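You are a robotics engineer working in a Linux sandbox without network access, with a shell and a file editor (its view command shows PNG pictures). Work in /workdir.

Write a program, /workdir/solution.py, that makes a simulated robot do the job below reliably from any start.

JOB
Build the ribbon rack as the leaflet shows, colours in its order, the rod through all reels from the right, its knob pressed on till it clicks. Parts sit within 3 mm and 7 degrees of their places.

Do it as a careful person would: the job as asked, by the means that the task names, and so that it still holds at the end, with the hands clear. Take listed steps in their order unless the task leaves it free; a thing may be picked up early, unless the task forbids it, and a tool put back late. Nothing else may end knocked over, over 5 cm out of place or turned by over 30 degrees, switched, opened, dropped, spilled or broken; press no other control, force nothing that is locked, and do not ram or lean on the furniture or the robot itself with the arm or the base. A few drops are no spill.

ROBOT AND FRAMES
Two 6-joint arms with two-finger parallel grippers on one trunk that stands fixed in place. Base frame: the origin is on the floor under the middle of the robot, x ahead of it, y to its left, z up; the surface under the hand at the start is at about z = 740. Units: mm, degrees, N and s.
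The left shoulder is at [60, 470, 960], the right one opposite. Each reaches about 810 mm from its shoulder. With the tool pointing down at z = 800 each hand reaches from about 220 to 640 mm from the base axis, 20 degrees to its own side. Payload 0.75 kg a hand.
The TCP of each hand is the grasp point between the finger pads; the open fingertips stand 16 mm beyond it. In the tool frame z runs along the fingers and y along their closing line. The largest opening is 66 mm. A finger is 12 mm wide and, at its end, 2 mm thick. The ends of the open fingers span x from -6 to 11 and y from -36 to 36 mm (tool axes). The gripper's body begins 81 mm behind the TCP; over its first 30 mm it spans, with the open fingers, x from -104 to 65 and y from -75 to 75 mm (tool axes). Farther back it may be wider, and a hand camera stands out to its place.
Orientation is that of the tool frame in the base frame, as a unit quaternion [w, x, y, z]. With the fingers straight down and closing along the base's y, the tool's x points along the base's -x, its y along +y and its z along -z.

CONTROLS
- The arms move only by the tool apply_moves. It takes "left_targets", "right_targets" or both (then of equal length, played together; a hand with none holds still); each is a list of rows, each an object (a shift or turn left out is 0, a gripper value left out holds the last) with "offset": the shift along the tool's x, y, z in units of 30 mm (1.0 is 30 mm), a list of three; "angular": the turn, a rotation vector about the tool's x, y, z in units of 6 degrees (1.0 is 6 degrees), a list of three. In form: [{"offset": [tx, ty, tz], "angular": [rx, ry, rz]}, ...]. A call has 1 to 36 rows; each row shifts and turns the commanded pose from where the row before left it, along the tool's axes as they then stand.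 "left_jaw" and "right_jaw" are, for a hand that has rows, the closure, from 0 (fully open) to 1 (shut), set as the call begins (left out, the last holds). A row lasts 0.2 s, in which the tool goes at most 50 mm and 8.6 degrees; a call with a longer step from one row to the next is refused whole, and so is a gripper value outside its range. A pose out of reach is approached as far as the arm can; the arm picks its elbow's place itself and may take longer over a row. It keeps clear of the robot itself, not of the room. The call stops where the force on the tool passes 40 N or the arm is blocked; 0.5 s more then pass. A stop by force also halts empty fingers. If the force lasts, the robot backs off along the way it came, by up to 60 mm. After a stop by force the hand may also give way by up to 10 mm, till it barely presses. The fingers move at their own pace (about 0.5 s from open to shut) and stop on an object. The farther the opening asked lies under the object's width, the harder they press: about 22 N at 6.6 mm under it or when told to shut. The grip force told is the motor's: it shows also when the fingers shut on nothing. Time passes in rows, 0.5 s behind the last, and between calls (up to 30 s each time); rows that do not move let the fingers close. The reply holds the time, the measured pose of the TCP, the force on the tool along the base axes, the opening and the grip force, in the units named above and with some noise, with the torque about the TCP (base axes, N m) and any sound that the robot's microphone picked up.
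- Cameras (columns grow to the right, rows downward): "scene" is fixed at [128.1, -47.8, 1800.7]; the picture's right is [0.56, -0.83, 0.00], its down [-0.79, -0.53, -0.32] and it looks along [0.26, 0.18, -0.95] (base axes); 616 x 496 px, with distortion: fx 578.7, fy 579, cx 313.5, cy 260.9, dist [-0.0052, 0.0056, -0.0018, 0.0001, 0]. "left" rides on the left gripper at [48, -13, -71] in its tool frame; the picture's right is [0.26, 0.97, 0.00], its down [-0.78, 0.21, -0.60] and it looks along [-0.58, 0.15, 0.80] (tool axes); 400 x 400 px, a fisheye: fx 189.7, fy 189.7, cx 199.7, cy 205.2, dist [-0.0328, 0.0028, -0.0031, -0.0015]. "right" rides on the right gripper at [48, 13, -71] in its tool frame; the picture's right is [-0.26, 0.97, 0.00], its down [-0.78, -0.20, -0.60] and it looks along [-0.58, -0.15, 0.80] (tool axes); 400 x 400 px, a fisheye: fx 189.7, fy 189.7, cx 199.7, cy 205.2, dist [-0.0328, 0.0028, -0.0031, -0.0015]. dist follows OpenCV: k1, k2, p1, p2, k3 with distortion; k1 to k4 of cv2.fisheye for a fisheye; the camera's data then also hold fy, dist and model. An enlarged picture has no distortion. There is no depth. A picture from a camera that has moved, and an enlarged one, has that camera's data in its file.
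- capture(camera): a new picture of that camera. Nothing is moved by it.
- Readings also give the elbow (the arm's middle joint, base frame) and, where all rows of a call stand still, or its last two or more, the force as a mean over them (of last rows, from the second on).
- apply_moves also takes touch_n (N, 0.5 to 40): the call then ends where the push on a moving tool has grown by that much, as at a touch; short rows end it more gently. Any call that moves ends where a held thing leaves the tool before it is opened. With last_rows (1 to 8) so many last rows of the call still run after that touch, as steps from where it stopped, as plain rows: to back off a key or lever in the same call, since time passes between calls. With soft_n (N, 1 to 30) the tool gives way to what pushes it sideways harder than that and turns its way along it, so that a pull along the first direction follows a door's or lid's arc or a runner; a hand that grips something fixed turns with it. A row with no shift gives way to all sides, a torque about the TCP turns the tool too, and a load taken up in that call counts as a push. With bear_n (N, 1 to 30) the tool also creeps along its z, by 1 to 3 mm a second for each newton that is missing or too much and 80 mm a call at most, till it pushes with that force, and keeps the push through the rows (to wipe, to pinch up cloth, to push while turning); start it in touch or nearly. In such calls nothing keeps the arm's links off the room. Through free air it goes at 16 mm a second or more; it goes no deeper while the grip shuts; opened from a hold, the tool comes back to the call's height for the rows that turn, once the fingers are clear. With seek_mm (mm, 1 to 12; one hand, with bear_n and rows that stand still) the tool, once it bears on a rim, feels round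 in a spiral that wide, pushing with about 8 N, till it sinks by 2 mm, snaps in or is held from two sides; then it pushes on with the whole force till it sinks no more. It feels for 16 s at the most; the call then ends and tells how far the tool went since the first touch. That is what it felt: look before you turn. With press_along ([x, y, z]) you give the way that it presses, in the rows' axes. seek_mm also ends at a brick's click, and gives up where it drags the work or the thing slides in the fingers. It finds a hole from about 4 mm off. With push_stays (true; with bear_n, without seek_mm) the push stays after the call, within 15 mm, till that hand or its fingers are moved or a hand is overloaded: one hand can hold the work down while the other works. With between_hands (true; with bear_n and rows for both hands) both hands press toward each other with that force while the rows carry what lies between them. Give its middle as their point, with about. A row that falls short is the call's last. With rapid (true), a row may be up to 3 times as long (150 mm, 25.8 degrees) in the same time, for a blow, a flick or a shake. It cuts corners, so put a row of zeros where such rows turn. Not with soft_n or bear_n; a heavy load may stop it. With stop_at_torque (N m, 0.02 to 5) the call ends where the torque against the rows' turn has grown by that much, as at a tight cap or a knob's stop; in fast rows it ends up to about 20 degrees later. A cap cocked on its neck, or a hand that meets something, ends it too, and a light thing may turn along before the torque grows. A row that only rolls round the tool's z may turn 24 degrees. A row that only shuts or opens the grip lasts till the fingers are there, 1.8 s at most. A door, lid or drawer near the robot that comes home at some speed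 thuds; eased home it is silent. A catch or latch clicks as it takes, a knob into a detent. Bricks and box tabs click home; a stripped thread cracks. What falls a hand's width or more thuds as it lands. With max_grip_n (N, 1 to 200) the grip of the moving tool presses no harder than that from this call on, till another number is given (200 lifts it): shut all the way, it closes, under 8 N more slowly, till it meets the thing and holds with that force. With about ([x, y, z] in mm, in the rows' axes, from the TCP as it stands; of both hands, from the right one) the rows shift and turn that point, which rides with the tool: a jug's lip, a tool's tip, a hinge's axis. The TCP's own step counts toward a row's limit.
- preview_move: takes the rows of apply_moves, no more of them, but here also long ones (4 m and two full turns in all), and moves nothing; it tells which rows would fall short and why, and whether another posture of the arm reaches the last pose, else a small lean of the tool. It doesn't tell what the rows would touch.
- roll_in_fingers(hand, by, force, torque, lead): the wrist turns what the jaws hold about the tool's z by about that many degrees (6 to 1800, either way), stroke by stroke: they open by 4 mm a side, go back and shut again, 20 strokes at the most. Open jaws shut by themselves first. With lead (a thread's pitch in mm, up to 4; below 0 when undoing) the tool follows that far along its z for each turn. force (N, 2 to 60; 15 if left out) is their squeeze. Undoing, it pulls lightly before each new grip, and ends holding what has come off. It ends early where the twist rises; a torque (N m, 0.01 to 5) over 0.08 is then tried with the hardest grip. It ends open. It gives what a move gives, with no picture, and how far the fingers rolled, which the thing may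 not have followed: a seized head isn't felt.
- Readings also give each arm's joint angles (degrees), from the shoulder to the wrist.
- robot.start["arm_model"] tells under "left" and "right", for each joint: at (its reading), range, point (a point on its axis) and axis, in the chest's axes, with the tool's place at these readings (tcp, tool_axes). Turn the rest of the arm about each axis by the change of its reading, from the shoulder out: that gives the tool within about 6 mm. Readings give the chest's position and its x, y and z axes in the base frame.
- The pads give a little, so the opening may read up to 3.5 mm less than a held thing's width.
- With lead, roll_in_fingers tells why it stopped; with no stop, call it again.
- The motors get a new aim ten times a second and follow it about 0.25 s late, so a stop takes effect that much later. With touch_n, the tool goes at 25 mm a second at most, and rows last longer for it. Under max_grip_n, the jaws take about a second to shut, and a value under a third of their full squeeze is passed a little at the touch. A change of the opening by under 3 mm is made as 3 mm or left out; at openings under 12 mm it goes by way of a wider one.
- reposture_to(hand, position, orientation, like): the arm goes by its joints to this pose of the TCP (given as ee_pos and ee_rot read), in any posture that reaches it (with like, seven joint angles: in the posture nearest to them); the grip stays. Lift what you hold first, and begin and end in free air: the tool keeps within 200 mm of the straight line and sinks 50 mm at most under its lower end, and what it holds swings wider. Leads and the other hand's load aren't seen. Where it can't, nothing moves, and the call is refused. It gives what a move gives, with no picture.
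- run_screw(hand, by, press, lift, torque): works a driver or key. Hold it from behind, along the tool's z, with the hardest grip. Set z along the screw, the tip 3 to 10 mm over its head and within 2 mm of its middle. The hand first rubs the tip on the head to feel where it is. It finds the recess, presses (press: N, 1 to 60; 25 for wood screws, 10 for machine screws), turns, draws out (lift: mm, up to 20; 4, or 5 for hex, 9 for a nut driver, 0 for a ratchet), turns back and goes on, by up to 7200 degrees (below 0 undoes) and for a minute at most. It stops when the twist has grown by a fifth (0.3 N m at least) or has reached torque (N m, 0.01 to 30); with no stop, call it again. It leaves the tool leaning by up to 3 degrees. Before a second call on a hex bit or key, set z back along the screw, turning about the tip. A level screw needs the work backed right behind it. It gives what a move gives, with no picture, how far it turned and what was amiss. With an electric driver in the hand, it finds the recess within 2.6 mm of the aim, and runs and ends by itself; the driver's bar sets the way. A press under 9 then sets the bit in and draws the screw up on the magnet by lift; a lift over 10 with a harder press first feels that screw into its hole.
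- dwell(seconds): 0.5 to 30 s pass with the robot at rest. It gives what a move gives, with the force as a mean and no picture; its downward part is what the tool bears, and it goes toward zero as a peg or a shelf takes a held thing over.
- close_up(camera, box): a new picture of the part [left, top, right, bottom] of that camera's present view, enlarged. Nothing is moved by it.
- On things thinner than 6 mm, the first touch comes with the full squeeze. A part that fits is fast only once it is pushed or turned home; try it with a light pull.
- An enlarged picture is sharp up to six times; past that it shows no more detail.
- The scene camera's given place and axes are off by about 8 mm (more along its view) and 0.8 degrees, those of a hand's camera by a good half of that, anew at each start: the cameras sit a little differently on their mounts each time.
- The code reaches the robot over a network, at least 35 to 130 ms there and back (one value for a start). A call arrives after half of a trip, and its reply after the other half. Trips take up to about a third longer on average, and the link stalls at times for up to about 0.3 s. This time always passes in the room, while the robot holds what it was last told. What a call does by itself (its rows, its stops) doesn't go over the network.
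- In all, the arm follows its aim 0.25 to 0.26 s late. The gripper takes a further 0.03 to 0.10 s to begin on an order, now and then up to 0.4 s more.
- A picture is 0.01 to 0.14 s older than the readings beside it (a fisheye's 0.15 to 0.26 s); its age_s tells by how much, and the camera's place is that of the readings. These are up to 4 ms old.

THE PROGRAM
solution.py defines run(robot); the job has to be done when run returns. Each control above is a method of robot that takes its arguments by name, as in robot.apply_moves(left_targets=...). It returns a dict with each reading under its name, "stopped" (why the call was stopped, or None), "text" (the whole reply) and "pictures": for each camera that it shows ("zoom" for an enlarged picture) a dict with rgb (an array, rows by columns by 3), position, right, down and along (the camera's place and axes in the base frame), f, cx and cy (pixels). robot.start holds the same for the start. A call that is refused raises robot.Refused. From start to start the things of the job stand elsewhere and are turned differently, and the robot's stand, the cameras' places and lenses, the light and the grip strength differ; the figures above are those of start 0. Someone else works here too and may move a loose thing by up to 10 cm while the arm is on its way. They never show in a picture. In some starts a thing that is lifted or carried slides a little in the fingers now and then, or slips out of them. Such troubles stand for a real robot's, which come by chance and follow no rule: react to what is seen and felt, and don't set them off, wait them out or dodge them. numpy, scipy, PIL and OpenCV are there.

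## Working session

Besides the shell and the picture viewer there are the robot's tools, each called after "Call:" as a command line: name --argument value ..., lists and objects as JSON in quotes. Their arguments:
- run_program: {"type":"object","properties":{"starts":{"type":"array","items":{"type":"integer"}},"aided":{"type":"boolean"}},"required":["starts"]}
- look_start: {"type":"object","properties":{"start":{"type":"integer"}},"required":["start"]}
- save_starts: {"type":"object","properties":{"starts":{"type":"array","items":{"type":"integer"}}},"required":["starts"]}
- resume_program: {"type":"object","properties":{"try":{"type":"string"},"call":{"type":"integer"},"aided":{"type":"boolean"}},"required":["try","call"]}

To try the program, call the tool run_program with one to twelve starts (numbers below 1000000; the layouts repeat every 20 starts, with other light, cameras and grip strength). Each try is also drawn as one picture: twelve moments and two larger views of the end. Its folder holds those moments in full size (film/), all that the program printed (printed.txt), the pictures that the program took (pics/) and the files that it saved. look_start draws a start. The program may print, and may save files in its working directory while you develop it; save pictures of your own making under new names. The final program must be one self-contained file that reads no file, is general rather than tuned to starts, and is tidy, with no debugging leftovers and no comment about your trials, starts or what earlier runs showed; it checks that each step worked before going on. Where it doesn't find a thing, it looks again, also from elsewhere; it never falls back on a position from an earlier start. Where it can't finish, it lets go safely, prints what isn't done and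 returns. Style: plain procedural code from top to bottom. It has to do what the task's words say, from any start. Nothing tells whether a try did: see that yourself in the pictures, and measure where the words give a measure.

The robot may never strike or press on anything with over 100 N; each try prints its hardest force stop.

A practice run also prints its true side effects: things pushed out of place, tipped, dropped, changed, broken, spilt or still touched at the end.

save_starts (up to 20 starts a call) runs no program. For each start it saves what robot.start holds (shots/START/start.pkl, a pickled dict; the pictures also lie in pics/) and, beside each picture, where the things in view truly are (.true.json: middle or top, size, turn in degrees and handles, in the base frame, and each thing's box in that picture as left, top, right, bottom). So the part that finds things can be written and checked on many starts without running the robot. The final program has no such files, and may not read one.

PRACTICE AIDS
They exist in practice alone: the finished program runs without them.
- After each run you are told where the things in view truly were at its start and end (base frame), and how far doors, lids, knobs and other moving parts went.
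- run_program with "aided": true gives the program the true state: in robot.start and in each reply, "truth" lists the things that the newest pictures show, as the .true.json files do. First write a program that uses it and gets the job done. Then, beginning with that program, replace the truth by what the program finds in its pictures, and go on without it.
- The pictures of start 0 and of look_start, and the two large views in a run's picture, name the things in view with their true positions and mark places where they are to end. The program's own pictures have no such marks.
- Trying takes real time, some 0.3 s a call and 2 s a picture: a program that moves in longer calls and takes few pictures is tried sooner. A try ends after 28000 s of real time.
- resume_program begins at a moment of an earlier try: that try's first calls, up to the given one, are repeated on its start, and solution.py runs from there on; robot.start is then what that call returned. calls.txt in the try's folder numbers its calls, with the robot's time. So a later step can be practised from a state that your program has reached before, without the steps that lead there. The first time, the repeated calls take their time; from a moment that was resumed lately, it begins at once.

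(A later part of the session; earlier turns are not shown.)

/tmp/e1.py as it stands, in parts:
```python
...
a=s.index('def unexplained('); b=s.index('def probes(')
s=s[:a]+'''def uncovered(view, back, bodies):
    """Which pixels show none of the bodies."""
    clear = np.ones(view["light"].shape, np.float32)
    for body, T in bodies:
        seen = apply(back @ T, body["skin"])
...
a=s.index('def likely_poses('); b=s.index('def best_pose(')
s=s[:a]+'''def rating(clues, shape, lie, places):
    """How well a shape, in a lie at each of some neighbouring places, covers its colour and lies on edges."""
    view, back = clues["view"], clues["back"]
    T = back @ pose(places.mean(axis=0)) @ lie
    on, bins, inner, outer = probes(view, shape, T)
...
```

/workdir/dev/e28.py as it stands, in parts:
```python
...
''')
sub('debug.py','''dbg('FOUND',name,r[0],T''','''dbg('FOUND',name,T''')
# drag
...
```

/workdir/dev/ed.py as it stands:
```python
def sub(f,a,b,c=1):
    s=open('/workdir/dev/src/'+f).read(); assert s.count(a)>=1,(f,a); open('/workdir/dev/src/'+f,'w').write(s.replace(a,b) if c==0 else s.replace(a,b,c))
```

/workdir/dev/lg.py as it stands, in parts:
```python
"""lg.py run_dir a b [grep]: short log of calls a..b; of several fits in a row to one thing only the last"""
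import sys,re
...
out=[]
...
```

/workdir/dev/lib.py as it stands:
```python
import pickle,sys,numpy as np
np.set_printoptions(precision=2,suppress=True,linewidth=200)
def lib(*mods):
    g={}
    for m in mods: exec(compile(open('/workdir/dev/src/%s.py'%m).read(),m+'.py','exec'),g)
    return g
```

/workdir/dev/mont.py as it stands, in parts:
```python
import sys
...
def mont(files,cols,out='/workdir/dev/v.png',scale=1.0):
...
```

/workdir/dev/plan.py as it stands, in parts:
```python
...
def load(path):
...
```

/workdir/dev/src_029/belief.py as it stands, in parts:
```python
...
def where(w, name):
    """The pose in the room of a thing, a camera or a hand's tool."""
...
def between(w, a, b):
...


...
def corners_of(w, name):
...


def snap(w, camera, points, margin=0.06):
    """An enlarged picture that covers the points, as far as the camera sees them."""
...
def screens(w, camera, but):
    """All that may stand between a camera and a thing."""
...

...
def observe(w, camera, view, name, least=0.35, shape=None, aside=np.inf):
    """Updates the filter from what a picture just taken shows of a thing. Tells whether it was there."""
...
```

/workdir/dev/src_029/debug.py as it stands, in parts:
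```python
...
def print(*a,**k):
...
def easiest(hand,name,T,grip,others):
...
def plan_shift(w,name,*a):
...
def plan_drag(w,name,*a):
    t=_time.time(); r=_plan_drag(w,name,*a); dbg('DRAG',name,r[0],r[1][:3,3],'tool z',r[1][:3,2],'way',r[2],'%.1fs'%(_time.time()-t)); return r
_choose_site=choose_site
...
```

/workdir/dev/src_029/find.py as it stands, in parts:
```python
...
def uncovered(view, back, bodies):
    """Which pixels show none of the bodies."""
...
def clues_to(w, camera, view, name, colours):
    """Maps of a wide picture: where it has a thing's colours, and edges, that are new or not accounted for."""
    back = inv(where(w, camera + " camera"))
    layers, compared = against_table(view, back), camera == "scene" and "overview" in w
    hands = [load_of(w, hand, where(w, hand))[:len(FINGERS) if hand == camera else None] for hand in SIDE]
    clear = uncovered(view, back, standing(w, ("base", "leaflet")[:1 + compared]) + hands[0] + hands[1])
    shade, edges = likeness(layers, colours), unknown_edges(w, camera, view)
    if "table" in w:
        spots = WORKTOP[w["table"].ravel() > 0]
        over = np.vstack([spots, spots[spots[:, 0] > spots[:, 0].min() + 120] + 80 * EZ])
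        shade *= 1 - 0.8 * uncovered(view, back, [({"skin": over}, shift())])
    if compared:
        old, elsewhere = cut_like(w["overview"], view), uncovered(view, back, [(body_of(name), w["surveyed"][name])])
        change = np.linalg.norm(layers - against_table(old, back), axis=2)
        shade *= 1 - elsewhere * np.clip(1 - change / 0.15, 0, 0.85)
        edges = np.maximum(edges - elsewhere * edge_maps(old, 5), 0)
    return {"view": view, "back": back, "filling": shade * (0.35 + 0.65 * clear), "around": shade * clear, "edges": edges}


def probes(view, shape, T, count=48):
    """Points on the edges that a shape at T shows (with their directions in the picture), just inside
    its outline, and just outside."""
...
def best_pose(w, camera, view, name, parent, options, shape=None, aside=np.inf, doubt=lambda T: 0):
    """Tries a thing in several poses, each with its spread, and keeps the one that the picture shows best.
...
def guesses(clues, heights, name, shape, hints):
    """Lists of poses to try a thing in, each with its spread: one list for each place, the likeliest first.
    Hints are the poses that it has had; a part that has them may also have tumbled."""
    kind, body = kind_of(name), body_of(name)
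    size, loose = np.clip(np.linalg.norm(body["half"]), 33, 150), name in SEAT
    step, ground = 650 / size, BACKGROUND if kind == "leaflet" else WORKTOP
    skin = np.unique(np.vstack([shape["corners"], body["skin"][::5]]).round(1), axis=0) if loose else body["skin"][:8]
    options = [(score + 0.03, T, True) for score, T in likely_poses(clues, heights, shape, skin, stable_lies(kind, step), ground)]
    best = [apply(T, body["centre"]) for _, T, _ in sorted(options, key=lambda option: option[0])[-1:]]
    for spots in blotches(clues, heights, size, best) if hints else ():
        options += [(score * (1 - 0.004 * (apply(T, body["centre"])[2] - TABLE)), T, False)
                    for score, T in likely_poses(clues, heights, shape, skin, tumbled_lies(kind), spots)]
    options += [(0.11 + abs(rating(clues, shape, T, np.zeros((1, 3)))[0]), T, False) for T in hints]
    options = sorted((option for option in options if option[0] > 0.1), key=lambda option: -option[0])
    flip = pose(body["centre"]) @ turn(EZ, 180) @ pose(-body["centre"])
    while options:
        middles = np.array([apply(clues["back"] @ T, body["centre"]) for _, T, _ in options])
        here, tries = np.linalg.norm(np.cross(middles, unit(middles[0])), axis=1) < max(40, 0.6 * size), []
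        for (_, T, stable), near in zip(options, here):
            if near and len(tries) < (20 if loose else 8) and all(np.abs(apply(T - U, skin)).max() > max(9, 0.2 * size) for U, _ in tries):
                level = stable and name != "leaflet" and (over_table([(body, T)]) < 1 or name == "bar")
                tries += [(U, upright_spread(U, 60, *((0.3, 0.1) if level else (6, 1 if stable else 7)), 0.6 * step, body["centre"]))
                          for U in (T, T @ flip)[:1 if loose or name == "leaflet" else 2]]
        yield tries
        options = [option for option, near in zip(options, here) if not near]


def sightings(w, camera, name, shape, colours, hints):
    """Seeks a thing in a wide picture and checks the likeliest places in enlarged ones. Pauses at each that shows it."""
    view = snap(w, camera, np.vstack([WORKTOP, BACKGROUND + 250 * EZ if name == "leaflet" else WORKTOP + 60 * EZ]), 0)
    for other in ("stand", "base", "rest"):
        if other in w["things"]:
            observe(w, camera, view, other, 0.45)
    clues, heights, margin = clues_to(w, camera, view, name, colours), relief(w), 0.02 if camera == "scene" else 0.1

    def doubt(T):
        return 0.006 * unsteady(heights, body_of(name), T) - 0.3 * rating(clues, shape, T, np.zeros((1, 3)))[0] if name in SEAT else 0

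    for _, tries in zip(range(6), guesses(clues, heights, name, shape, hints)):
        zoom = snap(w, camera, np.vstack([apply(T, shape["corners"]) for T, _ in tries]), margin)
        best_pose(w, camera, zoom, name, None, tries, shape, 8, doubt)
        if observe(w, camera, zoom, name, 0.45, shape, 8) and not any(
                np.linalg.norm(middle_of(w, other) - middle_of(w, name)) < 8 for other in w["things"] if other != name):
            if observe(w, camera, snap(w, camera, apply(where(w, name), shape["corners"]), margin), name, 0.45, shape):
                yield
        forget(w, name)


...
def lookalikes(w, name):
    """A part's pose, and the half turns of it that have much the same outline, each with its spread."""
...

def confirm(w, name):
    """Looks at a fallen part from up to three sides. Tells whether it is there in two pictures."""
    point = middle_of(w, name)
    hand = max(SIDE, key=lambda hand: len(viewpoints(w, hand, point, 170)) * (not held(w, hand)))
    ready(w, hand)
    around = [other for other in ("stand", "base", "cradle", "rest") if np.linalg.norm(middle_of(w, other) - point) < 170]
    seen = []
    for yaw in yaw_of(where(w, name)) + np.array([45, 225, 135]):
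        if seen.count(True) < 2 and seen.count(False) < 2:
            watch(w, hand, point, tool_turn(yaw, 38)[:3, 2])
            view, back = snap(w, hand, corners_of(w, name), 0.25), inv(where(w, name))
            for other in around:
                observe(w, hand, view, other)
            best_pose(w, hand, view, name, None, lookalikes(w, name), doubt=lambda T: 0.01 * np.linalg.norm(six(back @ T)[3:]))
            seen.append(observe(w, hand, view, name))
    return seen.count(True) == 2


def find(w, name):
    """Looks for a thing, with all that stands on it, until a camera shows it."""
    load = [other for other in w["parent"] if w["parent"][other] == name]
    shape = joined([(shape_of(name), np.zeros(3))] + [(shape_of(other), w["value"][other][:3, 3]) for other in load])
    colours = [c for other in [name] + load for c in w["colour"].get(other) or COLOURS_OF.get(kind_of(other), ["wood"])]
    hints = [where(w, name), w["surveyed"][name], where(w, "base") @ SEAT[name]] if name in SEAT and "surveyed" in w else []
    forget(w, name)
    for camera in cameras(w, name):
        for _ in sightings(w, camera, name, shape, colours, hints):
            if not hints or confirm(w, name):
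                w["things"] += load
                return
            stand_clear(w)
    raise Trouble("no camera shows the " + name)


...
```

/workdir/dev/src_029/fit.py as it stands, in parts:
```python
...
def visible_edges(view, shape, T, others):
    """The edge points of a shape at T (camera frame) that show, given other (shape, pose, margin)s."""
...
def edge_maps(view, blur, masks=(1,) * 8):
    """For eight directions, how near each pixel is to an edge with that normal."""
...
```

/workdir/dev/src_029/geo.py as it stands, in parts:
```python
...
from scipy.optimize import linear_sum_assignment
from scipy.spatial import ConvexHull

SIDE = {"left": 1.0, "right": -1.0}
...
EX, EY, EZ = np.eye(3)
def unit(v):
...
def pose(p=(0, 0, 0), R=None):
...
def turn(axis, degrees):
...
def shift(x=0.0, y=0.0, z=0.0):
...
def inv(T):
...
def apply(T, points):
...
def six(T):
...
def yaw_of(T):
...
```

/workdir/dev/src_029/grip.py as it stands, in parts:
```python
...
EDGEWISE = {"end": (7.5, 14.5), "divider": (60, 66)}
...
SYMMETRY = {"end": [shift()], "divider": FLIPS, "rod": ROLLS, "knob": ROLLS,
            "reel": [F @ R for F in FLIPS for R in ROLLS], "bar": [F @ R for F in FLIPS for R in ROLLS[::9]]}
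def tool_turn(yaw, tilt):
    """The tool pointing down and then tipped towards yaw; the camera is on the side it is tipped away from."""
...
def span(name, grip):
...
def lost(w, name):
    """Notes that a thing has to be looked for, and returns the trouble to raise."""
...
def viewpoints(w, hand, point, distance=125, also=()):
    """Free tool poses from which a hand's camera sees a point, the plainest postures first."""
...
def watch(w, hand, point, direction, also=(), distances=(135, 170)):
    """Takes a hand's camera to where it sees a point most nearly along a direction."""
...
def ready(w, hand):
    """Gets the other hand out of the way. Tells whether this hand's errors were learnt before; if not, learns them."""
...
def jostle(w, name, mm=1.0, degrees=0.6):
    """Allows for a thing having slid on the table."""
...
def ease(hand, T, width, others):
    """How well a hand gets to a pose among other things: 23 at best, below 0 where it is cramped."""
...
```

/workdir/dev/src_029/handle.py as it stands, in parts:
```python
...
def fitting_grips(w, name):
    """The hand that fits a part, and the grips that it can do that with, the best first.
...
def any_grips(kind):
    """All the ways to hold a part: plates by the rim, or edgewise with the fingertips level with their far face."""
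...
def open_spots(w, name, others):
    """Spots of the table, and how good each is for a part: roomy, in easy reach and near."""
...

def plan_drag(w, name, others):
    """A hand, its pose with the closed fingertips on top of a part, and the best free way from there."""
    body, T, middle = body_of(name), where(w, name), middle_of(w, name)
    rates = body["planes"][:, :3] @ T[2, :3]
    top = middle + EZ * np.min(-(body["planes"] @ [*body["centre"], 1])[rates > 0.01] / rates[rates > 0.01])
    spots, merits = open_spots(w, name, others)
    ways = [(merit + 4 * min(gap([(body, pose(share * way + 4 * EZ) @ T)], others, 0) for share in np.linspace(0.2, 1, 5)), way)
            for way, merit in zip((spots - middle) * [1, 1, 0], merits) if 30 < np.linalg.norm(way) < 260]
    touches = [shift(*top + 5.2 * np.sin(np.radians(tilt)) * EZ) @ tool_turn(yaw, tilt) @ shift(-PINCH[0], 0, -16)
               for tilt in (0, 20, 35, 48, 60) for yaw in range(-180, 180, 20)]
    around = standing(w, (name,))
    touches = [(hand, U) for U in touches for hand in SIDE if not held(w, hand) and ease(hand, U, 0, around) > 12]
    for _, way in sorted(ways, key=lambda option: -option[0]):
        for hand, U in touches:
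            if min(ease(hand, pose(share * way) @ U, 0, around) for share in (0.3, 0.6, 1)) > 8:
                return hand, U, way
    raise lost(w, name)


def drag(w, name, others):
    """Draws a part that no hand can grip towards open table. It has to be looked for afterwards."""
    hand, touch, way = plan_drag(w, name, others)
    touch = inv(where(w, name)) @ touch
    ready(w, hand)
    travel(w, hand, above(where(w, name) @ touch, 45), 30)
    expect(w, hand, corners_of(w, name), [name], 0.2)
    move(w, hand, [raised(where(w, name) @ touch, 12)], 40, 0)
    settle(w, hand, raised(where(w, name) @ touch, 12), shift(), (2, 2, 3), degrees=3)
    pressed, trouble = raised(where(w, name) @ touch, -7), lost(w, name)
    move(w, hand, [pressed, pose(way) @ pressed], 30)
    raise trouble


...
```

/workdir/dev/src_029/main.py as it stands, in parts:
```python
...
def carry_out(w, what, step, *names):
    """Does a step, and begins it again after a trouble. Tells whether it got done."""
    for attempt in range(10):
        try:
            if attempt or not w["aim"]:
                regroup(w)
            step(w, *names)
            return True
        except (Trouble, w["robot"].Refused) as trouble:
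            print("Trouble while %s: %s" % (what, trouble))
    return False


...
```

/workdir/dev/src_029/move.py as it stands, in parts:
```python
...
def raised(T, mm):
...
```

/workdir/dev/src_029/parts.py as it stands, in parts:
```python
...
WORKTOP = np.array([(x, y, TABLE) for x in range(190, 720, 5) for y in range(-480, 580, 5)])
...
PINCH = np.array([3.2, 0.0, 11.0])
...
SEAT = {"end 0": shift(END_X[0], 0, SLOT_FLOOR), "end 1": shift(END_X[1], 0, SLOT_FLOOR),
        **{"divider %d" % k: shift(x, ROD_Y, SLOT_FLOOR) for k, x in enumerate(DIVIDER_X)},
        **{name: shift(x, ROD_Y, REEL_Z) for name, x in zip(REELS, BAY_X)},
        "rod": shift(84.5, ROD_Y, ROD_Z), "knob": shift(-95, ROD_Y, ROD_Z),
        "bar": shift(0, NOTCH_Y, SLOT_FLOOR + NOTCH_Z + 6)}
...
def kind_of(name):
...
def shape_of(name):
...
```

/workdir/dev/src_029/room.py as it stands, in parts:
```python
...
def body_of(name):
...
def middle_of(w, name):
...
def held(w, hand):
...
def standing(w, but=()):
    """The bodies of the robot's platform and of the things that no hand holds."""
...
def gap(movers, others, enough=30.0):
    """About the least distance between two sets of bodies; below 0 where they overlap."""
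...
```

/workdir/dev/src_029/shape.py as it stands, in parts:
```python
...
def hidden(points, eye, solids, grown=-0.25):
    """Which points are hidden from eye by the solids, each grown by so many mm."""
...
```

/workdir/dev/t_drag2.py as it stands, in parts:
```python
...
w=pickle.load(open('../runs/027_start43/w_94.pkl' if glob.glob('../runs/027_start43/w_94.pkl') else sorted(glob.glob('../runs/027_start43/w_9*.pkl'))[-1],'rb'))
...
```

```bash
cd /workdir/dev; cat > e30.py <<'EOF'
from ed import sub
sub('find.py','''    if "table" in w:
        spots = WORKTOP[w["table"].ravel() > 0]
        over = np.vstack([spots, spots[spots[:, 0] > spots[:, 0].min() + 120] + 80 * EZ])
        shade *= 1 - 0.8 * uncovered(view, back, [({"skin": over}, shift())])
    if compared:
''','''    if compared:
''')
sub('find.py','''        edges = np.maximum(edges - elsewhere * edge_maps(old, 5), 0)
''','''        edges = np.maximum(edges - elsewhere * edge_maps(old, 5), 0)
    elif "table" in w:
        spots = WORKTOP[w["table"].ravel() > 0]
        over = np.vstack([spots, spots[spots[:, 0] > spots[:, 0].min() + 120] + 80 * EZ])
        shade *= 1 - 0.8 * uncovered(view, back, [({"skin": over}, shift())])
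''')
sub('find.py','''    flip = pose(body["centre"]) @ turn(EZ, 180) @ pose(-body["centre"])
    while options:
        middles = np.array([apply(clues["back"] @ T, body["centre"]) for _, T, _ in options])
        here, tries = np.linalg.norm(np.cross(middles, unit(middles[0])), axis=1) < max(40, 0.6 * size), []
        for (_, T, stable), near in zip(options, here):
            if near and len(tries) < (20 if loose else 8) and all(np.abs(apply(T - U, skin)).max() > max(9, 0.2 * size) for U, _ in tries):
''','''    flip = pose(body["centre"]) @ turn(EZ, 180) @ pose(-body["centre"])
    twins = np.array([apply(S, skin[::len(skin) // 30 + 1]) for S in SYMMETRY.get(kind, [shift()])])
    while options:
        middles = np.array([apply(clues["back"] @ T, body["centre"]) for _, T, _ in options])
        here, tries = np.linalg.norm(np.cross(middles, unit(middles[0])), axis=1) < max(40, 0.6 * size), []
        for (_, T, stable), near in zip(options, here):
            if near and len(tries) < (20 if loose else 8) and all(
                    np.abs(apply(T, twins) - apply(U, twins[0])).max(axis=(1, 2)).min() > max(9, 0.2 * size) for U, _ in tries):
''')
sub('find.py','''def sightings(w, camera, name, shape, colours, hints):
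''','''def doubled(w, name):
    """Whether a thing has been found where another of its kind is."""
    return any(np.linalg.norm(middle_of(w, other) - middle_of(w, name)) < (5 if kind_of(name) in EDGEWISE else 12)
               for other in w["things"] if other != name and kind_of(other) == kind_of(name))


def sightings(w, camera, name, shape, colours, hints):
''')
sub('find.py','''        if observe(w, camera, zoom, name, 0.45, shape, 8) and not any(
                np.linalg.norm(middle_of(w, other) - middle_of(w, name)) < 8 for other in w["things"] if other != name):
''','''        if observe(w, camera, zoom, name, 0.45, shape, 8) and not doubled(w, name):
''')
s=open('src/find.py').read(); a=s.index('def confirm(w, name):'); b=s.index('def find(w, name):')
s=s[:a]+'''def confirm(w, name):
    """Looks at a fallen part, and at what it may have knocked, from several sides. Tells whether it fits
    the first two pictures in which it would not be largely hidden."""
    point, body = middle_of(w, name), [(body_of(name), where(w, name))]
    hand = max(SIDE, key=lambda hand: len(viewpoints(w, hand, point, 170)) * (not held(w, hand)))
    ready(w, hand)
    around = [other for other in w["things"] if other not in (name, "leaflet") and not w["parent"][other]
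              and gap([(body_of(other), where(w, other))], body, 60) < 60]
    for other in set(around) & set(SEAT):
        jostle(w, other, 12, 6)
    facing, agreeing = yaw_of(where(w, name)), 0
    for yaw, tilt in ((45, 38), (225, 38), (135, 38), (315, 38), (90, 20), (270, 20)):
        watch(w, hand, point, tool_turn(facing + yaw, tilt)[:3, 2])
        view, back = snap(w, hand, corners_of(w, name), 0.25), inv(where(w, name))
        for other in around:
            observe(w, hand, view, other, 0.45)
        best_pose(w, hand, view, name, None, lookalikes(w, name), doubt=lambda T: 0.01 * np.linalg.norm(six(back @ T)[3:]))
        shown, whole = (len(visible_edges(view, shape_of(name), between(w, hand + " camera", name), others)[0])
                        for others in (screens(w, hand, name), []))
        if shown > 0.5 * whole:
            if not observe(w, hand, view, name, 0.51) or doubled(w, name):
                return False
            agreeing += 1
            if agreeing == 2:
                return True
    return False


'''+s[b:]
open('src/find.py','w').write(s)
s=open('src/handle.py').read(); a=s.index('def plan_drag(w, name, others):'); b=s.index('def drag(w, name, others):')
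s=s[:a]+'''def plan_drag(w, name, others):
    """A hand, its pose with the closed fingertips on top of a part, and a free way from there,
    if possible to where the part can be gripped."""
    body, T, middle = body_of(name), where(w, name), middle_of(w, name)
    rates = body["planes"][:, :3] @ T[2, :3]
    top = middle + EZ * np.min(-(body["planes"] @ [*body["centre"], 1])[rates > 0.01] / rates[rates > 0.01])
    touches = [shift(*top + 5.2 * np.sin(np.radians(tilt)) * EZ) @ tool_turn(yaw, tilt) @ shift(-PINCH[0], 0, -16)
               for tilt in (0, 20, 35, 48, 60) for yaw in range(-180, 180, 20)]
    around, hands = standing(w, (name,)), [hand for hand in SIDE if not held(w, hand)]
    touches = [(hand, U) for U in touches for hand in hands if ease(hand, U, 0, around) > 12]
    spots, merits = open_spots(w, name, others)
    near = min(gap([(body, raised(T, 4))], around, 3) - 1.5, 2)
    ways = [way for way in (spots - middle)[np.argsort(-merits)] * [1, 1, 0] if 30 < np.linalg.norm(way) < 260
            and all(gap([(body, pose(share * way + 4 * EZ) @ T)], around, 3) > near for share in np.linspace(0.1, 1, 10))]
    helpful = (way for way in ways if any(ease(hand, pose(way) @ T @ grip, span(name, grip)[1], others) > 15
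                                          for hand in hands for grip in any_grips(kind_of(name))))
    for way in (way for choice in (helpful, ways) for way in choice):
        for hand, U in touches:
            if min(ease(hand, pose(share * way) @ U, 0, around) for share in (0.3, 0.6, 1)) > 8:
                return hand, U, way
    raise lost(w, name)


'''+s[b:]
open('src/handle.py','w').write(s)
sub('main.py','for attempt in range(10):','for attempt in range(12):')
EOF
python3 e30.py; cat t_drag.py t_drag2.py; sed -n 1,60p src/geo.py | grep -n "def apply" -A4; python3 lg.py 029_start52 60 210 'DRAG|FOUND|TRUE|SHIFT|REGROUP'
```

```text
from lib import *
import time
g=lib(*'geo shape parts fit belief room move grip find handle site steps'.split()); globals().update(g)
for f,name in (('24_123','divider 0'),('29_155','divider 1'),('25_178','divider 3'),('27_125','divider 0')):
    w=pickle.load(open('/tmp/w_%s.pkl'%f,'rb')); w['table']=np.pad(w['table'],((0,12),(0,0))); t=time.time()
    others=standing(w,(name,))
    try:
        h,U,way=plan_drag(w,name,others); print(f,middle_of(w,name),h,U[:3,3],U[:3,2],way,'%.0fs'%(time.time()-t))
    except Trouble as e: print(f,e)
    t=time.time(); fitter,grips=fitting_grips(w,name)
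    r=plan_shift(w,name,others,lambda T: any(easiest(fitter, name, T, grip, others)[0] > 15 for grip in grips)); print('  plan',r and (r[0],r[3][:3,3],r[3][2,:3]),'%.0fs'%(time.time()-t))
from lib import *
import time,glob
g=lib(*'geo shape parts fit belief room move grip find handle site steps'.split()); globals().update(g)
w=pickle.load(open('../runs/027_start43/w_94.pkl' if glob.glob('../runs/027_start43/w_94.pkl') else sorted(glob.glob('../runs/027_start43/w_9*.pkl'))[-1],'rb'))
name='end 1'
print(w['lost'],[ (n,middle_of(w,n).round()) for n in ('base','stand','cradle','rest','bar','knob','leaflet',name)])
for it in range(5):
    others=standing(w,(name,)); t=time.time()
    fitter,grips=fitting_grips(w,name)
    r=plan_shift(w,name,others,lambda T: any(easiest(fitter, name, T, grip, others)[0] > 15 for grip in grips)); print('  plan',r and (r[0],r[3][:3,3],r[3][2,:3]),'%.0fs'%(time.time()-t))
    if r: break
    h,U,way=plan_drag(w,name,others); print(middle_of(w,name),h,U[:3,3],U[:3,2],way,'%.0fs'%(time.time()-t))
    w['value'][name]=pose(way)@w['value'][name]
55:def apply(T, points):
56-    return np.asarray(points, float) @ T[:3, :3].T + T[:3, 3]
57-
58-
59-def small(d):
61 REGROUP
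62 REGROUP
73 FOUND end 1 [517.6 32. 746.7] yaw 125.3 up [-1. 0.0 -0.0]
74 TRUE end 1 (([-6.5, -5.4, 2.3]), [562.0, 35.0, 744.0], -5.0, 90)
74 SHIFT none 1.7s
74 DRAG end 1 left [554.4 36.0 768.7] tool z [0.1 -0.5 -0.8] way [4.4 110.3 -0.] 3.6s
79 REGROUP
90 FOUND end 1 [520.2 131. 746.6] yaw 127.9 up [-1. 0.0 -0.0]
91 TRUE end 1 (([-5.9, -7.6, 2.1]), [564.0, 136.0, 744.0], -3.0, 90)
91 SHIFT none 1.1s
91 DRAG end 1 left [558.5 130.8 768.5] tool z [-0.0 -0.3 -0.9] way [61.9 211.5 -0.] 3.1s
96 REGROUP
107 FOUND end 1 [586.1 298.2 744.8] yaw -73.1 up [-1. -0. -0.]
108 TRUE end 1 (([-3.2, -8.3, 0.8]), [622.0, 326.0, 744.0], 32.0, 90)
108 SHIFT none 0.7s
108 DRAG end 1 left [616.3 315.6 765.2] tool z [-0. -0. -1.] way [1.2 202.2 -0.] 2.9s
113 REGROUP
124 FOUND end 1 [655.4 439.6 744.2] yaw -137.1 up [-1. 0.0 -0.0]
125 TRUE end 1 (([-1.6, -9. , -0.1]), [664.0, 486.0, 744.0], 81.0, 90)
125 SHIFT none 1.2s
125 DRAG end 1 left [661.1 479.1 766.3] tool z [0.1 -0.3 -0.9] way [-42.3 43.0 -0.] 1.1s
129 REGROUP
140 FOUND end 1 [620.3 472.4 744.1] yaw -140.5 up [-1. 0.0 -0.0]
141 TRUE end 1 (([-0.9, -9.2, -0.2]), [628.0, 519.0, 744.0], 81.0, 90)
141 SHIFT none 0.7s
141 DRAG end 1 left [624.6 507.7 764.2] tool z [-0. -0. -1.] way [-7.0 30.2 -0.] 0.7s
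145 REGROUP
156 FOUND end 1 [618.2 491.7 743.9] yaw -109.8 up [-1. 0. -0.0]
157 TRUE end 1 (([0.3, -8.9, -0.4]), [625.0, 538.0, 744.0], 80.0, 90)
157 SHIFT none 0.7s
157 DRAG end 1 left [622.8 527.0 764.1] tool z [-0. -0. -1.] way [-45.2 10.9 -0.] 0.8s
161 REGROUP
172 FOUND end 1 [578.3 499.3 744.] yaw -111.1 up [-1. 0. -0.0]
173 TRUE end 1 (([-0.5, -8.4, -0.4]), [586.0, 545.0, 744.0], 80.0, 90)
173 SHIFT end 1 left to [500. 502. 744.5] up [-1. 0. 0.] tool z [0. -0. -1.] 1.3s
187 SHIFT end 1 left to [500. 540. 740.] up [0. 0. 1.] tool z [-0.3 -0.6 -0.7] 1.1s
189 REGROUP
201 FOUND end 1 [416.9 526.4 744.] yaw -51.7 up [0.1 -0. 0.9]
202 TRUE end 1 (([-0. , -4.7, -2.4]), [414.0, 535.0, 784.0], -51.0, 8)
```

```bash
cd /workdir/dev; ls ../runs/029_start52/w_*; cat > t_drag3.py <<'EOF'
from lib import *
import time,glob,cv2
g=lib(*'geo shape parts fit belief room move grip find handle site steps'.split()); globals().update(g)
for f,name in [a.split(':') for a in sys.argv[1:]]:
  w=pickle.load(open('../runs/%s.pkl'%f,'rb')); name=name.replace('_',' '); print(f)
  for it in range(4):
    others=standing(w,(name,)); t=time.time()
    fitter,grips=fitting_grips(w,name)
    r=plan_shift(w,name,others,lambda T: any(easiest(fitter, name, T, grip, others)[0] > 15 for grip in grips)); print('  plan',r and (r[0],r[3][:3,3],r[3][2,:3]),'%.0fs'%(time.time()-t))
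    if r: break
    try: h,U,way=plan_drag(w,name,others)
    except Trouble as e: print(e); break
    print('  ',middle_of(w,name),h,U[:3,2],way,'%.0fs'%(time.time()-t))
    w['value'][name]=pose(way)@w['value'][name]
EOF
grep -l DRAG ../runs/02[6-9]*/log.txt | while read f; do echo $f $(grep DRAG $f | cut -d' ' -f1,3,4 | head -3); done; python3 t_drag3.py 029_start52/w_74:end_1 029_start52/w_91:end_1 029_start52/w_108:end_1
```

```text
../runs/029_start52/w_0.pkl
../runs/029_start52/w_108.pkl
../runs/029_start52/w_113.pkl
../runs/029_start52/w_125.pkl
../runs/029_start52/w_129.pkl
../runs/029_start52/w_141.pkl
../runs/029_start52/w_145.pkl
../runs/029_start52/w_157.pkl
../runs/029_start52/w_161.pkl
../runs/029_start52/w_173.pkl
../runs/029_start52/w_189.pkl
../runs/029_start52/w_2.pkl
../runs/029_start52/w_202.pkl
../runs/029_start52/w_219.pkl
../runs/029_start52/w_222.pkl
../runs/029_start52/w_274.pkl
../runs/029_start52/w_30.pkl
../runs/029_start52/w_326.pkl
../runs/029_start52/w_378.pkl
../runs/029_start52/w_430.pkl
../runs/029_start52/w_481.pkl
../runs/029_start52/w_50.pkl
../runs/029_start52/w_533.pkl
../runs/029_start52/w_584.pkl
../runs/029_start52/w_61.pkl
../runs/029_start52/w_62.pkl
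../runs/029_start52/w_637.pkl
../runs/029_start52/w_74.pkl
../runs/029_start52/w_79.pkl
../runs/029_start52/w_91.pkl
../runs/029_start52/w_96.pkl
../runs/027_start43/log.txt [94] end 1 [110] end 1 [127] end 1
../runs/027_start49/log.txt [186] divider 1 [231] divider 1
../runs/028_start43/log.txt [98] end 1
../runs/028_start46/log.txt [317] divider 3
../runs/028_start49/log.txt [295] divider 3 [312] divider 3
../runs/029_start52/log.txt [74] end 1 [91] end 1 [108] end 1
../runs/029_start57/log.txt [116] end 1 [462] divider 0
029_start52/w_74
  plan None 1s
   [555.54  29.63 746.34] left [ 0.1  -0.56 -0.82] [  4.46 110.37  -0.  ] 3s
  plan None 1s
   [560.   140.   746.34] left [ 0.06 -0.34 -0.94] [  0. -40.  -0.] 2s
  plan None 1s
   [560.   100.   746.34] left [ 0.06 -0.34 -0.94] [ 0. 40. -0.] 3s
  plan None 1s
   [560.   140.   746.34] left [ 0.06 -0.34 -0.94] [  0. -40.  -0.] 2s
029_start52/w_91
  plan None 0s
   [558.1  128.45 746.14] left [ 0.06 -0.34 -0.94] [41.9  11.55 -0.  ] 2s
  plan None 1s
   [600.   140.   746.14] left [ 0.06 -0.34 -0.94] [-40.   0.  -0.] 2s
  plan None 1s
   [560.   140.   746.14] left [ 0.06 -0.34 -0.94] [  0. -40.  -0.] 2s
  plan None 1s
   [560.   100.   746.14] left [ 0.06 -0.34 -0.94] [ 0. 40. -0.] 2s
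029_start52/w_108
  plan None 1s
   [618.76 317.72 744.79] left [-0. -0. -1.] [  1.24 202.28  -0.  ] 2s
  plan None 1s
   [620.   520.   744.79] left [-0. -0. -1.] [-40.  20.  -0.] 1s
  plan ('left', array([500. , 502. , 744.5]), array([-1.,  0.,  0.])) 1s
```

```bash
cd /workdir/dev; cat > t_map.py <<'EOF'
from lib import *
import cv2
from PIL import Image
g=lib(*'geo shape parts fit belief room move grip find handle site steps'.split()); globals().update(g)
ims=[]
for f,name in [a.split(':') for a in sys.argv[1:]]:
    w=pickle.load(open('../runs/%s.pkl'%f,'rb')); name=name.replace('_',' ')
    im=np.full((800,1200,3),255,np.uint8); P=lambda p:np.stack([600-p[...,1],800-p[...,0]],-1).astype(np.int32)
    for p in WORKTOP[w['table'].ravel()>0]: cv2.circle(im,tuple(P(p).tolist()),3,(230,230,230),-1)
    for b,T in standing(w): cv2.polylines(im,[cv2.convexHull(P(apply(T,b['skin'])))],True,(0,0,0),1)
    T=where(w,name); others=standing(w,(name,)); spots,_=open_spots(w,name,others)
    cv2.polylines(im,[cv2.convexHull(P(apply(T,body_of(name)['skin'])))],True,(255,0,0),2)
    for g_ in any_grips(kind_of(name))[-20:-19]: cv2.circle(im,tuple(P((T@g_)[:3,3]).tolist()),4,(255,0,0),-1)
    for s in spots:
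        U=pose((s-middle_of(w,name))*[1,1,0])@T
        if gap([(body_of(name),raised(U,4))],others,3)>2:
            e=max(ease(h,U@g_,span(name,g_)[1],others) for h in SIDE for g_ in any_grips(kind_of(name)))
            cv2.circle(im,tuple(P(s).tolist()),5,(0,180,0) if e>15 else (220,200,0) if e>0 else (200,100,100),-1)
    ims.append(im)
from mont import mont
mont(ims,2,'v.png',0.7)
EOF
python3 t_map.py 029_start52/w_74:end_1 028_start43/w_98:end_1
```

```text
(no output)
```

View /workdir/dev/v.png

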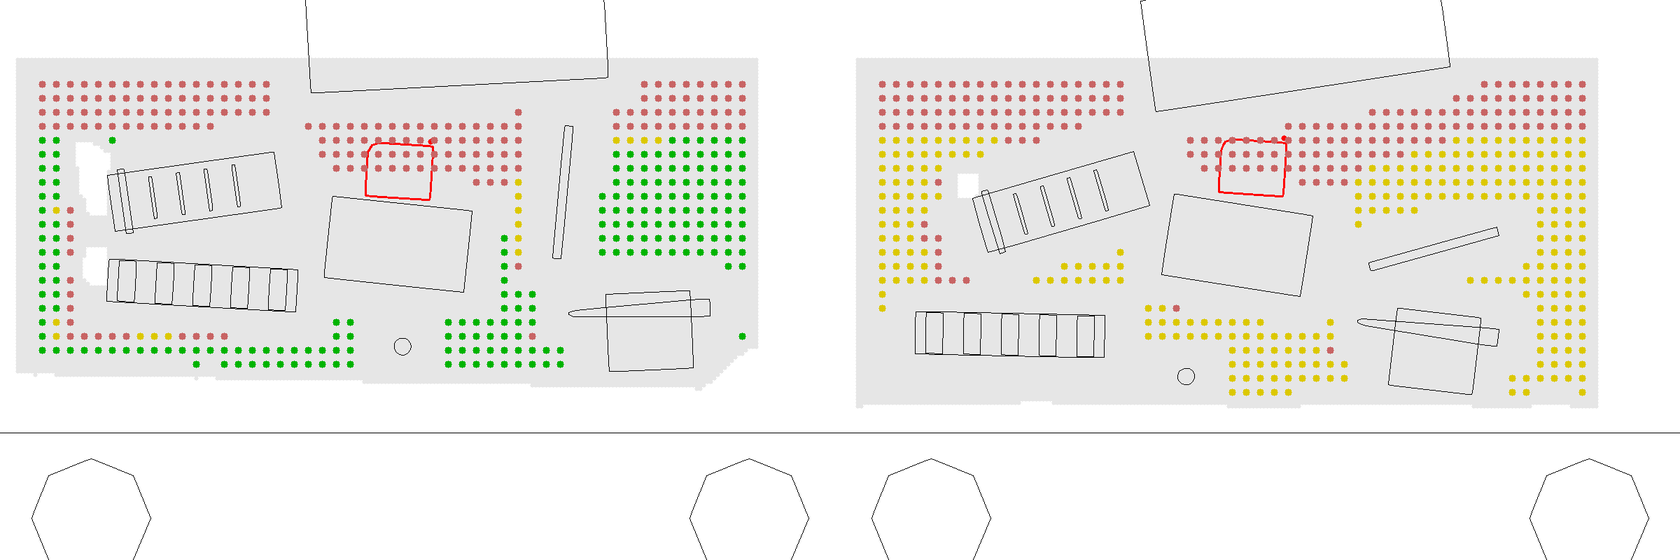

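```bash
cd /workdir/dev; head -30 src/geo.py; cat > e31.py <<'EOF'
from ed import sub
s=open('src/handle.py').read(); a=s.index('def plan_drag(w, name, others):'); b=s.index('def drag(w, name, others):')
s=s[:a]+'''def drag_way(w, name, others):
    """The shifts by which a part gets round other things to where it can be gripped, or else to the best spot."""
    T, around = where(w, name), standing(w, (name,))
    spots, merits = open_spots(w, name, others)
    ways = np.vstack([np.zeros(3), (spots - middle_of(w, name)) * [1, 1, 0]])
    room = np.array([gap([(body_of(name), pose(way + 4 * EZ) @ T)], around, 12) for way in ways])
    steps = np.linalg.norm(ways[:, None] - ways, axis=2)
    steps *= (steps < 30) * (room > min(room[0] - 1.5, 2)) * (4 - room / 4)
    cost, before = dijkstra(steps, indices=0, return_predecessors=True)
    reached = [k for k in np.argsort(cost) if np.isfinite(cost[k]) and np.linalg.norm(ways[k]) > 25]
    grips = [(hand, T @ grip, span(name, grip)[1]) for hand in SIDE for grip in any_grips(kind_of(name))]
    handy = (k for k in reached if any(ease(hand, pose(ways[k]) @ U, width, others) > 11 for hand, U, width in grips))
    way = [next(handy, max(reached, key=lambda k: merits[k - 1], default=0))]
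    while way[0]:
        way.insert(0, before[way[0]])
    return ways[way]


def plan_drag(w, name, others):
    """A hand, its pose with the closed fingertips on top of a part, and as much of the way as it can go."""
    body, around = body_of(name), standing(w, (name,))
    rates = body["planes"][:, :3] @ where(w, name)[2, :3]
    top = middle_of(w, name) + EZ * np.min(-(body["planes"] @ [*body["centre"], 1])[rates > 0.01] / rates[rates > 0.01])
    touches = [shift(*top + 5.2 * np.sin(np.radians(tilt)) * EZ) @ tool_turn(yaw, tilt) @ shift(-PINCH[0], 0, -16)
               for tilt in (0, 20, 35, 48, 60) for yaw in range(-180, 180, 20)]
    way = drag_way(w, name, others)[:14]
    plans = [(hand, U, list(takewhile(lambda step: ease(hand, pose(step) @ U, 0, around) > 10, way)))
             for U in touches for hand in SIDE if not held(w, hand)]
    plan = max(plans, key=lambda plan: len(plan[2]))
    if len(plan[2]) < 2:
        raise lost(w, name)
    return plan


'''+s[b:]
open('src/handle.py','w').write(s)
sub('handle.py','[pressed, pose(way) @ pressed], 30)','[pose(step) @ pressed for step in way], 30)')
sub('geo.py','import cv2\n','from itertools import takewhile\n\nimport cv2\n')
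sub('geo.py','from scipy.spatial import','from scipy.sparse.csgraph import dijkstra\nfrom scipy.spatial import')
sub('debug.py',"'way',r[2],","'way',r[2][-1],len(r[2]),")
EOF
python3 e31.py; sed -i 's/; way=way\[-1\]//; s/try: h,U,way=plan_drag(w,name,others)/try: h,U,way=plan_drag(w,name,others); way=way[-1]/' t_drag3.py; python3 t_drag3.py 029_start52/w_74:end_1 028_start43/w_98:end_1 028_start46/w_317:divider_3 028_start49/w_295:divider_3 029_start57/w_462:divider_0
```

```text
import numpy as np
import cv2
from scipy.linalg import block_diag
from scipy.optimize import linear_sum_assignment
from scipy.spatial import ConvexHull

SIDE = {"left": 1.0, "right": -1.0}
SHOULDER = {hand: np.array([60.0, 470.0 * side, 960.0]) for hand, side in SIDE.items()}
UPPER_ARM = np.array([59.6, 0.0, 300.0])
FOREARM = 300.0
ARM_REACH = np.linalg.norm(UPPER_ARM) + FOREARM
HAND = 199.7
JOINT_RANGE = np.radians([[-175, 175], [-104, 70], [2, 178], [-175, 175], [-105, 126], [-175, 175]])
EX, EY, EZ = np.eye(3)


def unit(v):
    v = np.asarray(v, float)
    return v / np.linalg.norm(v)


def rot(v):
    """Rotation matrix of a rotation vector (radians)."""
    return cv2.Rodrigues(np.asarray(v, float))[0]


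def rotvec(R):
    angle = np.arccos(np.clip((np.trace(R) - 1) / 2, -1, 1))
    if angle > 3.0:
        return cv2.Rodrigues(np.ascontiguousarray(R))[0].ravel()
029_start52/w_74
  plan None 1s
   [555.54  29.63 746.34] right [ 0.44  0.37 -0.82] [   4.46 -149.63   -0.  ] 2s
  plan None 1s
   [ 560.   -120.    746.34] right [ 0.32 -0.12 -0.94] [-20. -20.  -0.] 2s
  plan ('right', array([ 559.  , -332.91,  744.5 ]), array([-1.,  0.,  0.])) 1s
028_start43/w_98
  plan None 1s
   [560.59  10.56 744.42] right [ 0.29  0.5  -0.82] [ -20.59 -150.56   -0.  ] 2s
  plan ('right', array([ 552.91, -179.  ,  744.5 ]), array([-1.,  0.,  0.])) 1s
028_start46/w_317
  plan None 1s
   [547.09  78.72 753.31] left [ 0.29 -0.5  -0.82] [  -7.09 -118.72   -0.  ] 4s
  plan None 1s
   [540.   -40.   753.31] right [ 0.32  0.12 -0.94] [-40. -80.  -0.] 3s
  plan ('right', array([518.27, -88.35, 742.  ]), array([-1.,  0.,  0.])) 1s
028_start49/w_295
  plan None 1s
the divider 3 is not where it was
029_start57/w_462
  plan None 1s
   [702.61 153.86 769.7 ] left [ 0.57 -0.48 -0.67] [-42.61   6.14  -0.  ] 2s
  plan ('left', array([620., 360., 740.]), array([0., 0., 1.])) 1s
```

```bash
cd /workdir/dev; python3 lg.py 028_start49 290 345 'DRAG|FOUND|TRUE|SHIFT|REGROUP|PRINT'; cat > /tmp/q.py <<'EOF'
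import sys; sys.path.insert(0,'/workdir/dev')
from lib import *
g=lib(*'geo shape parts fit belief room move grip find handle site steps'.split()); globals().update(g)
w=pickle.load(open('/workdir/runs/028_start49/w_295.pkl','rb')); name='divider 3'
print(middle_of(w,name),where(w,name)[2,:3],drag_way(w,name,standing(w,(name,))))
EOF
python3 /tmp/q.py; python3 t_map.py 028_start49/w_295:divider_3
```

```text
294 FOUND divider 3 [733.2 349. 741.4] yaw 161.9 up [-1. -0. 0.]
295 TRUE divider 3 (([8.1, -8.3, -0.5]), [708.0, 325.0, 742.0], 64.0, 90)
295 SHIFT none 2.6s
295 DRAG divider 3 left [711.0 320.9 761.3] tool z [0.4 -0.3 -0.8] way [-96.0 163.3 -0.] 3.2s
300 PRINT Trouble while setting in the divider 3: the divider 3 is not where it was
300 REGROUP
311 FOUND divider 3 [702.5 402.1 741.6] yaw 161.5 up [-1. -0. 0.]
312 TRUE divider 3 (([8.9, -7.5, -0.4]), [677.0, 377.0, 742.0], 68.0, 90)
312 SHIFT none 1.9s
312 DRAG divider 3 left [683.9 371.1 761.5] tool z [0.2 -0.2 -0.9] way [-65.8 110.4 -0.] 2.4s
316 PRINT Trouble while setting in the divider 3: the divider 3 is not where it was
316 REGROUP
327 FOUND divider 3 [679. 445.1 741.8] yaw 149.4 up [-1. -0. -0.]
328 TRUE divider 3 (([8.8, -7.6, -0.2]), [654.0, 420.0, 742.0], 69.0, 90)
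328 SHIFT divider 3 left to [620. 480. 740.] up [0. 0. 1.] tool z [0.6 0.3 -0.6] 1.5s
[716.07 316.69 741.46] [-1. -0.  0.] [[0. 0. 0.]]
```

View /workdir/dev/v.png

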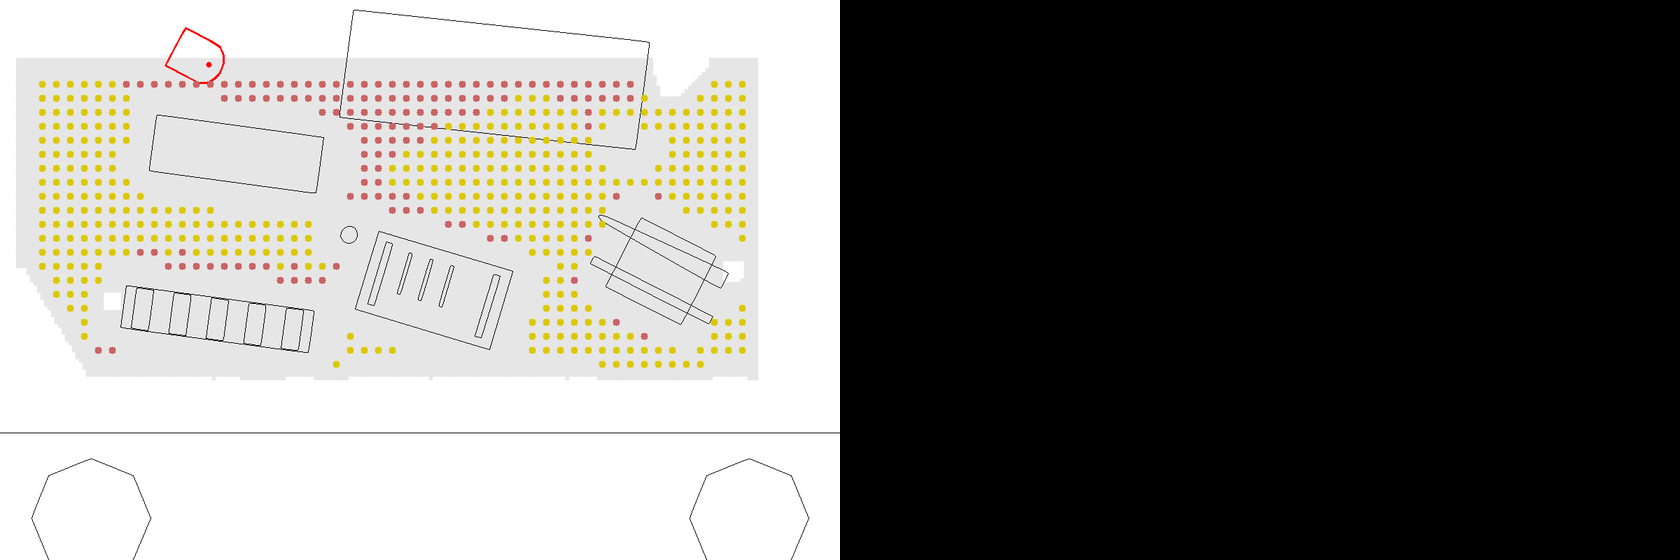

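```bash
cd /workdir/dev; python3 lg.py 028_start49 295 316 'move|settle' ; python3 lg.py 029_start52 74 96 'move|settle'; python3 lg.py 028_start46 317 325 'move|settle'; python3 lg.py 029_start57 462 470 'move|settle'; python3 - <<'EOF'
from ed import sub
sub('handle.py','''    steps *= (steps < 30) * (room''','''    steps *= (steps < np.maximum(30, 10 + np.sort(steps)[:, 1:2])) * (room''')
EOF
python3 t_drag3.py 028_start49/w_295:divider_3
```

```text
298 move left at [710.9 320.8 773.1] miss [0.2 -0.0 0.2] F [-6.2, 0.8, 1.9] w 0.0
298 settle left True 0 from [0.2 -0.0 0.2] [-0.2 -0.0 0.0] to [0.2 -0.0 0.2] [-0.2 -0.0 0.0]
300 move left at [617.9 476. 756.6] miss [-2.8 8.2 -2.2] F [4.9, -1.1, -2.0] w 0.0
302 move left at [616.4 475.4 803.9] miss [1.6 1.7 3.1] F [0.3, -0.7, -1.8] w 9.9
315 move left at [683.9 372.5 773.1] miss [0.2 -1.5 0.3] F [-0.1, 0.9, 1.5] w 0.0
315 settle left True 0 from [0.2 -1.5 0.3] [-0.2 -0.2 -0.1] to [0.2 -1.5 0.3] [-0.2 -0.2 -0.1]
316 move left at [618.8 477.5 756.5] miss [-0.6 4.0 -2.] F [5.8, 0.1, -1.2] w 0.0
77 move left at [552.3 36.1 779.4] miss [2.1 -0.2 0.9] F [-3.6, 2.2, 1.2] w 0.0
78 settle left True 1 from [2.1 -0.2 0.9] [-0.0 -0.4 0.1] to [0.8 -0.1 0.7] [0.1 -0.1 -0.0]
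79 move left at [558. 137.4 767.6] miss [0.6 8.9 -6.3] F [5.2, -3.2, 2.0] w 0.0
81 move left at [556.1 139.1 813.2] miss [1.4 -1.8 4.5] F [0.1, -0.1, -2.4] w 10.0
94 move left at [557.4 130.1 780.2] miss [0.9 0.7 -0.2] F [0.9, 0.0, 1.5] w 0.0
94 settle left True 0 from [0.9 0.7 -0.2] [-0.0 0.1 0.0] to [0.9 0.7 -0.2] [-0.0 0.1 0.0]
96 move left at [618.8 330.4 764.2] miss [1.4 12.1 -3.3] F [-6.5, -2.3, 3.4] w 0.0
320 move left at [544.9 82.1 782.9] miss [1.9 -1.0 2.4] F [-1.1, 1.1, 1.1] w 0.0
320 settle left True 0 from [1.9 -1.0 2.4] [-0.2 -0.4 0.0] to [1.9 -1.0 2.4] [-0.2 -0.4 0.0]
322 move left at [602.2 320.9 766.7] miss [-2.4 1.5 -0.3] F [-4.1, 0.5, 0.0] w 0.0
324 move left at [601.4 321.1 817.4] miss [1.1 -0.2 -0.3] F [0.9, 0.4, -3.1] w 9.9
465 move left at [695.8 159.5 831.5] miss [-1.0 0.1 -2.7] F [-2.6, 1.2, 1.4] w 0.0
465 settle left True 0 from [-1.0 0.1 -2.7] [0.0 0.4 0.0] to [-1.0 0.1 -2.7] [0.0 0.4 0.0]
467 move left at [610.5 364.3 808.9] miss [1.8 1.5 0.9] F [3.8, 0.4, -2.1] w 0.0
469 move left at [610. 364.5 856.2] miss [0.5 0.0 2.7] F [0.0, -0.4, -3.0] w 9.9
028_start49/w_295
  plan None 1s
   [716.07 316.69 741.46] left [ 0.44 -0.37 -0.82] [-56.07 103.31  -0.  ] 2s
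  plan ('left', array([620., 480., 740.]), array([0., 0., 1.])) 1s
```

```bash
cd /workdir/dev; python3 - <<'EOF'
from ed import sub
sub('find.py','observe(w, hand, view, name, 0.51)','observe(w, hand, view, name, 0.51 if kind_of(name) in EDGEWISE else 0.38)')
sub('handle.py','raised(where(w, name) @ touch, -7)','raised(where(w, name) @ touch, -13)')
sub('geo.py','from itertools import takewhile\n\nimport cv2\n','import cv2\n')
sub('geo.py','import numpy as np\n','from itertools import takewhile\n\nimport numpy as np\n')
EOF
cat b.sh; ./b.sh debug; python3 lint.py; cat smoke.py | head -60; timeout 500 python3 smoke.py
```

```text
#!/bin/bash
cd /workdir/dev; ./build.sh geo shape parts fit belief room move grip find handle site steps main "$@"
shadows run in load_world
unused globals ['_stepwrap', '_truth', 'load_world', 'seat_plate', 'seat_reel', 'z']
import pickle,runpy,os
os.makedirs('/tmp/sm',exist_ok=True); os.chdir('/tmp/sm')
class R:
    class Refused(Exception): pass
    start=pickle.load(open('/workdir/shots/0/start.pkl','rb'))
    def reposture_to(s,**k): return s.start
    def apply_moves(s,**k): return s.start
    def close_up(s,**k): print('smoke ok',flush=True); os._exit(0)
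runpy.run_path('/workdir/solution.py')['run'](R())
smoke ok
```

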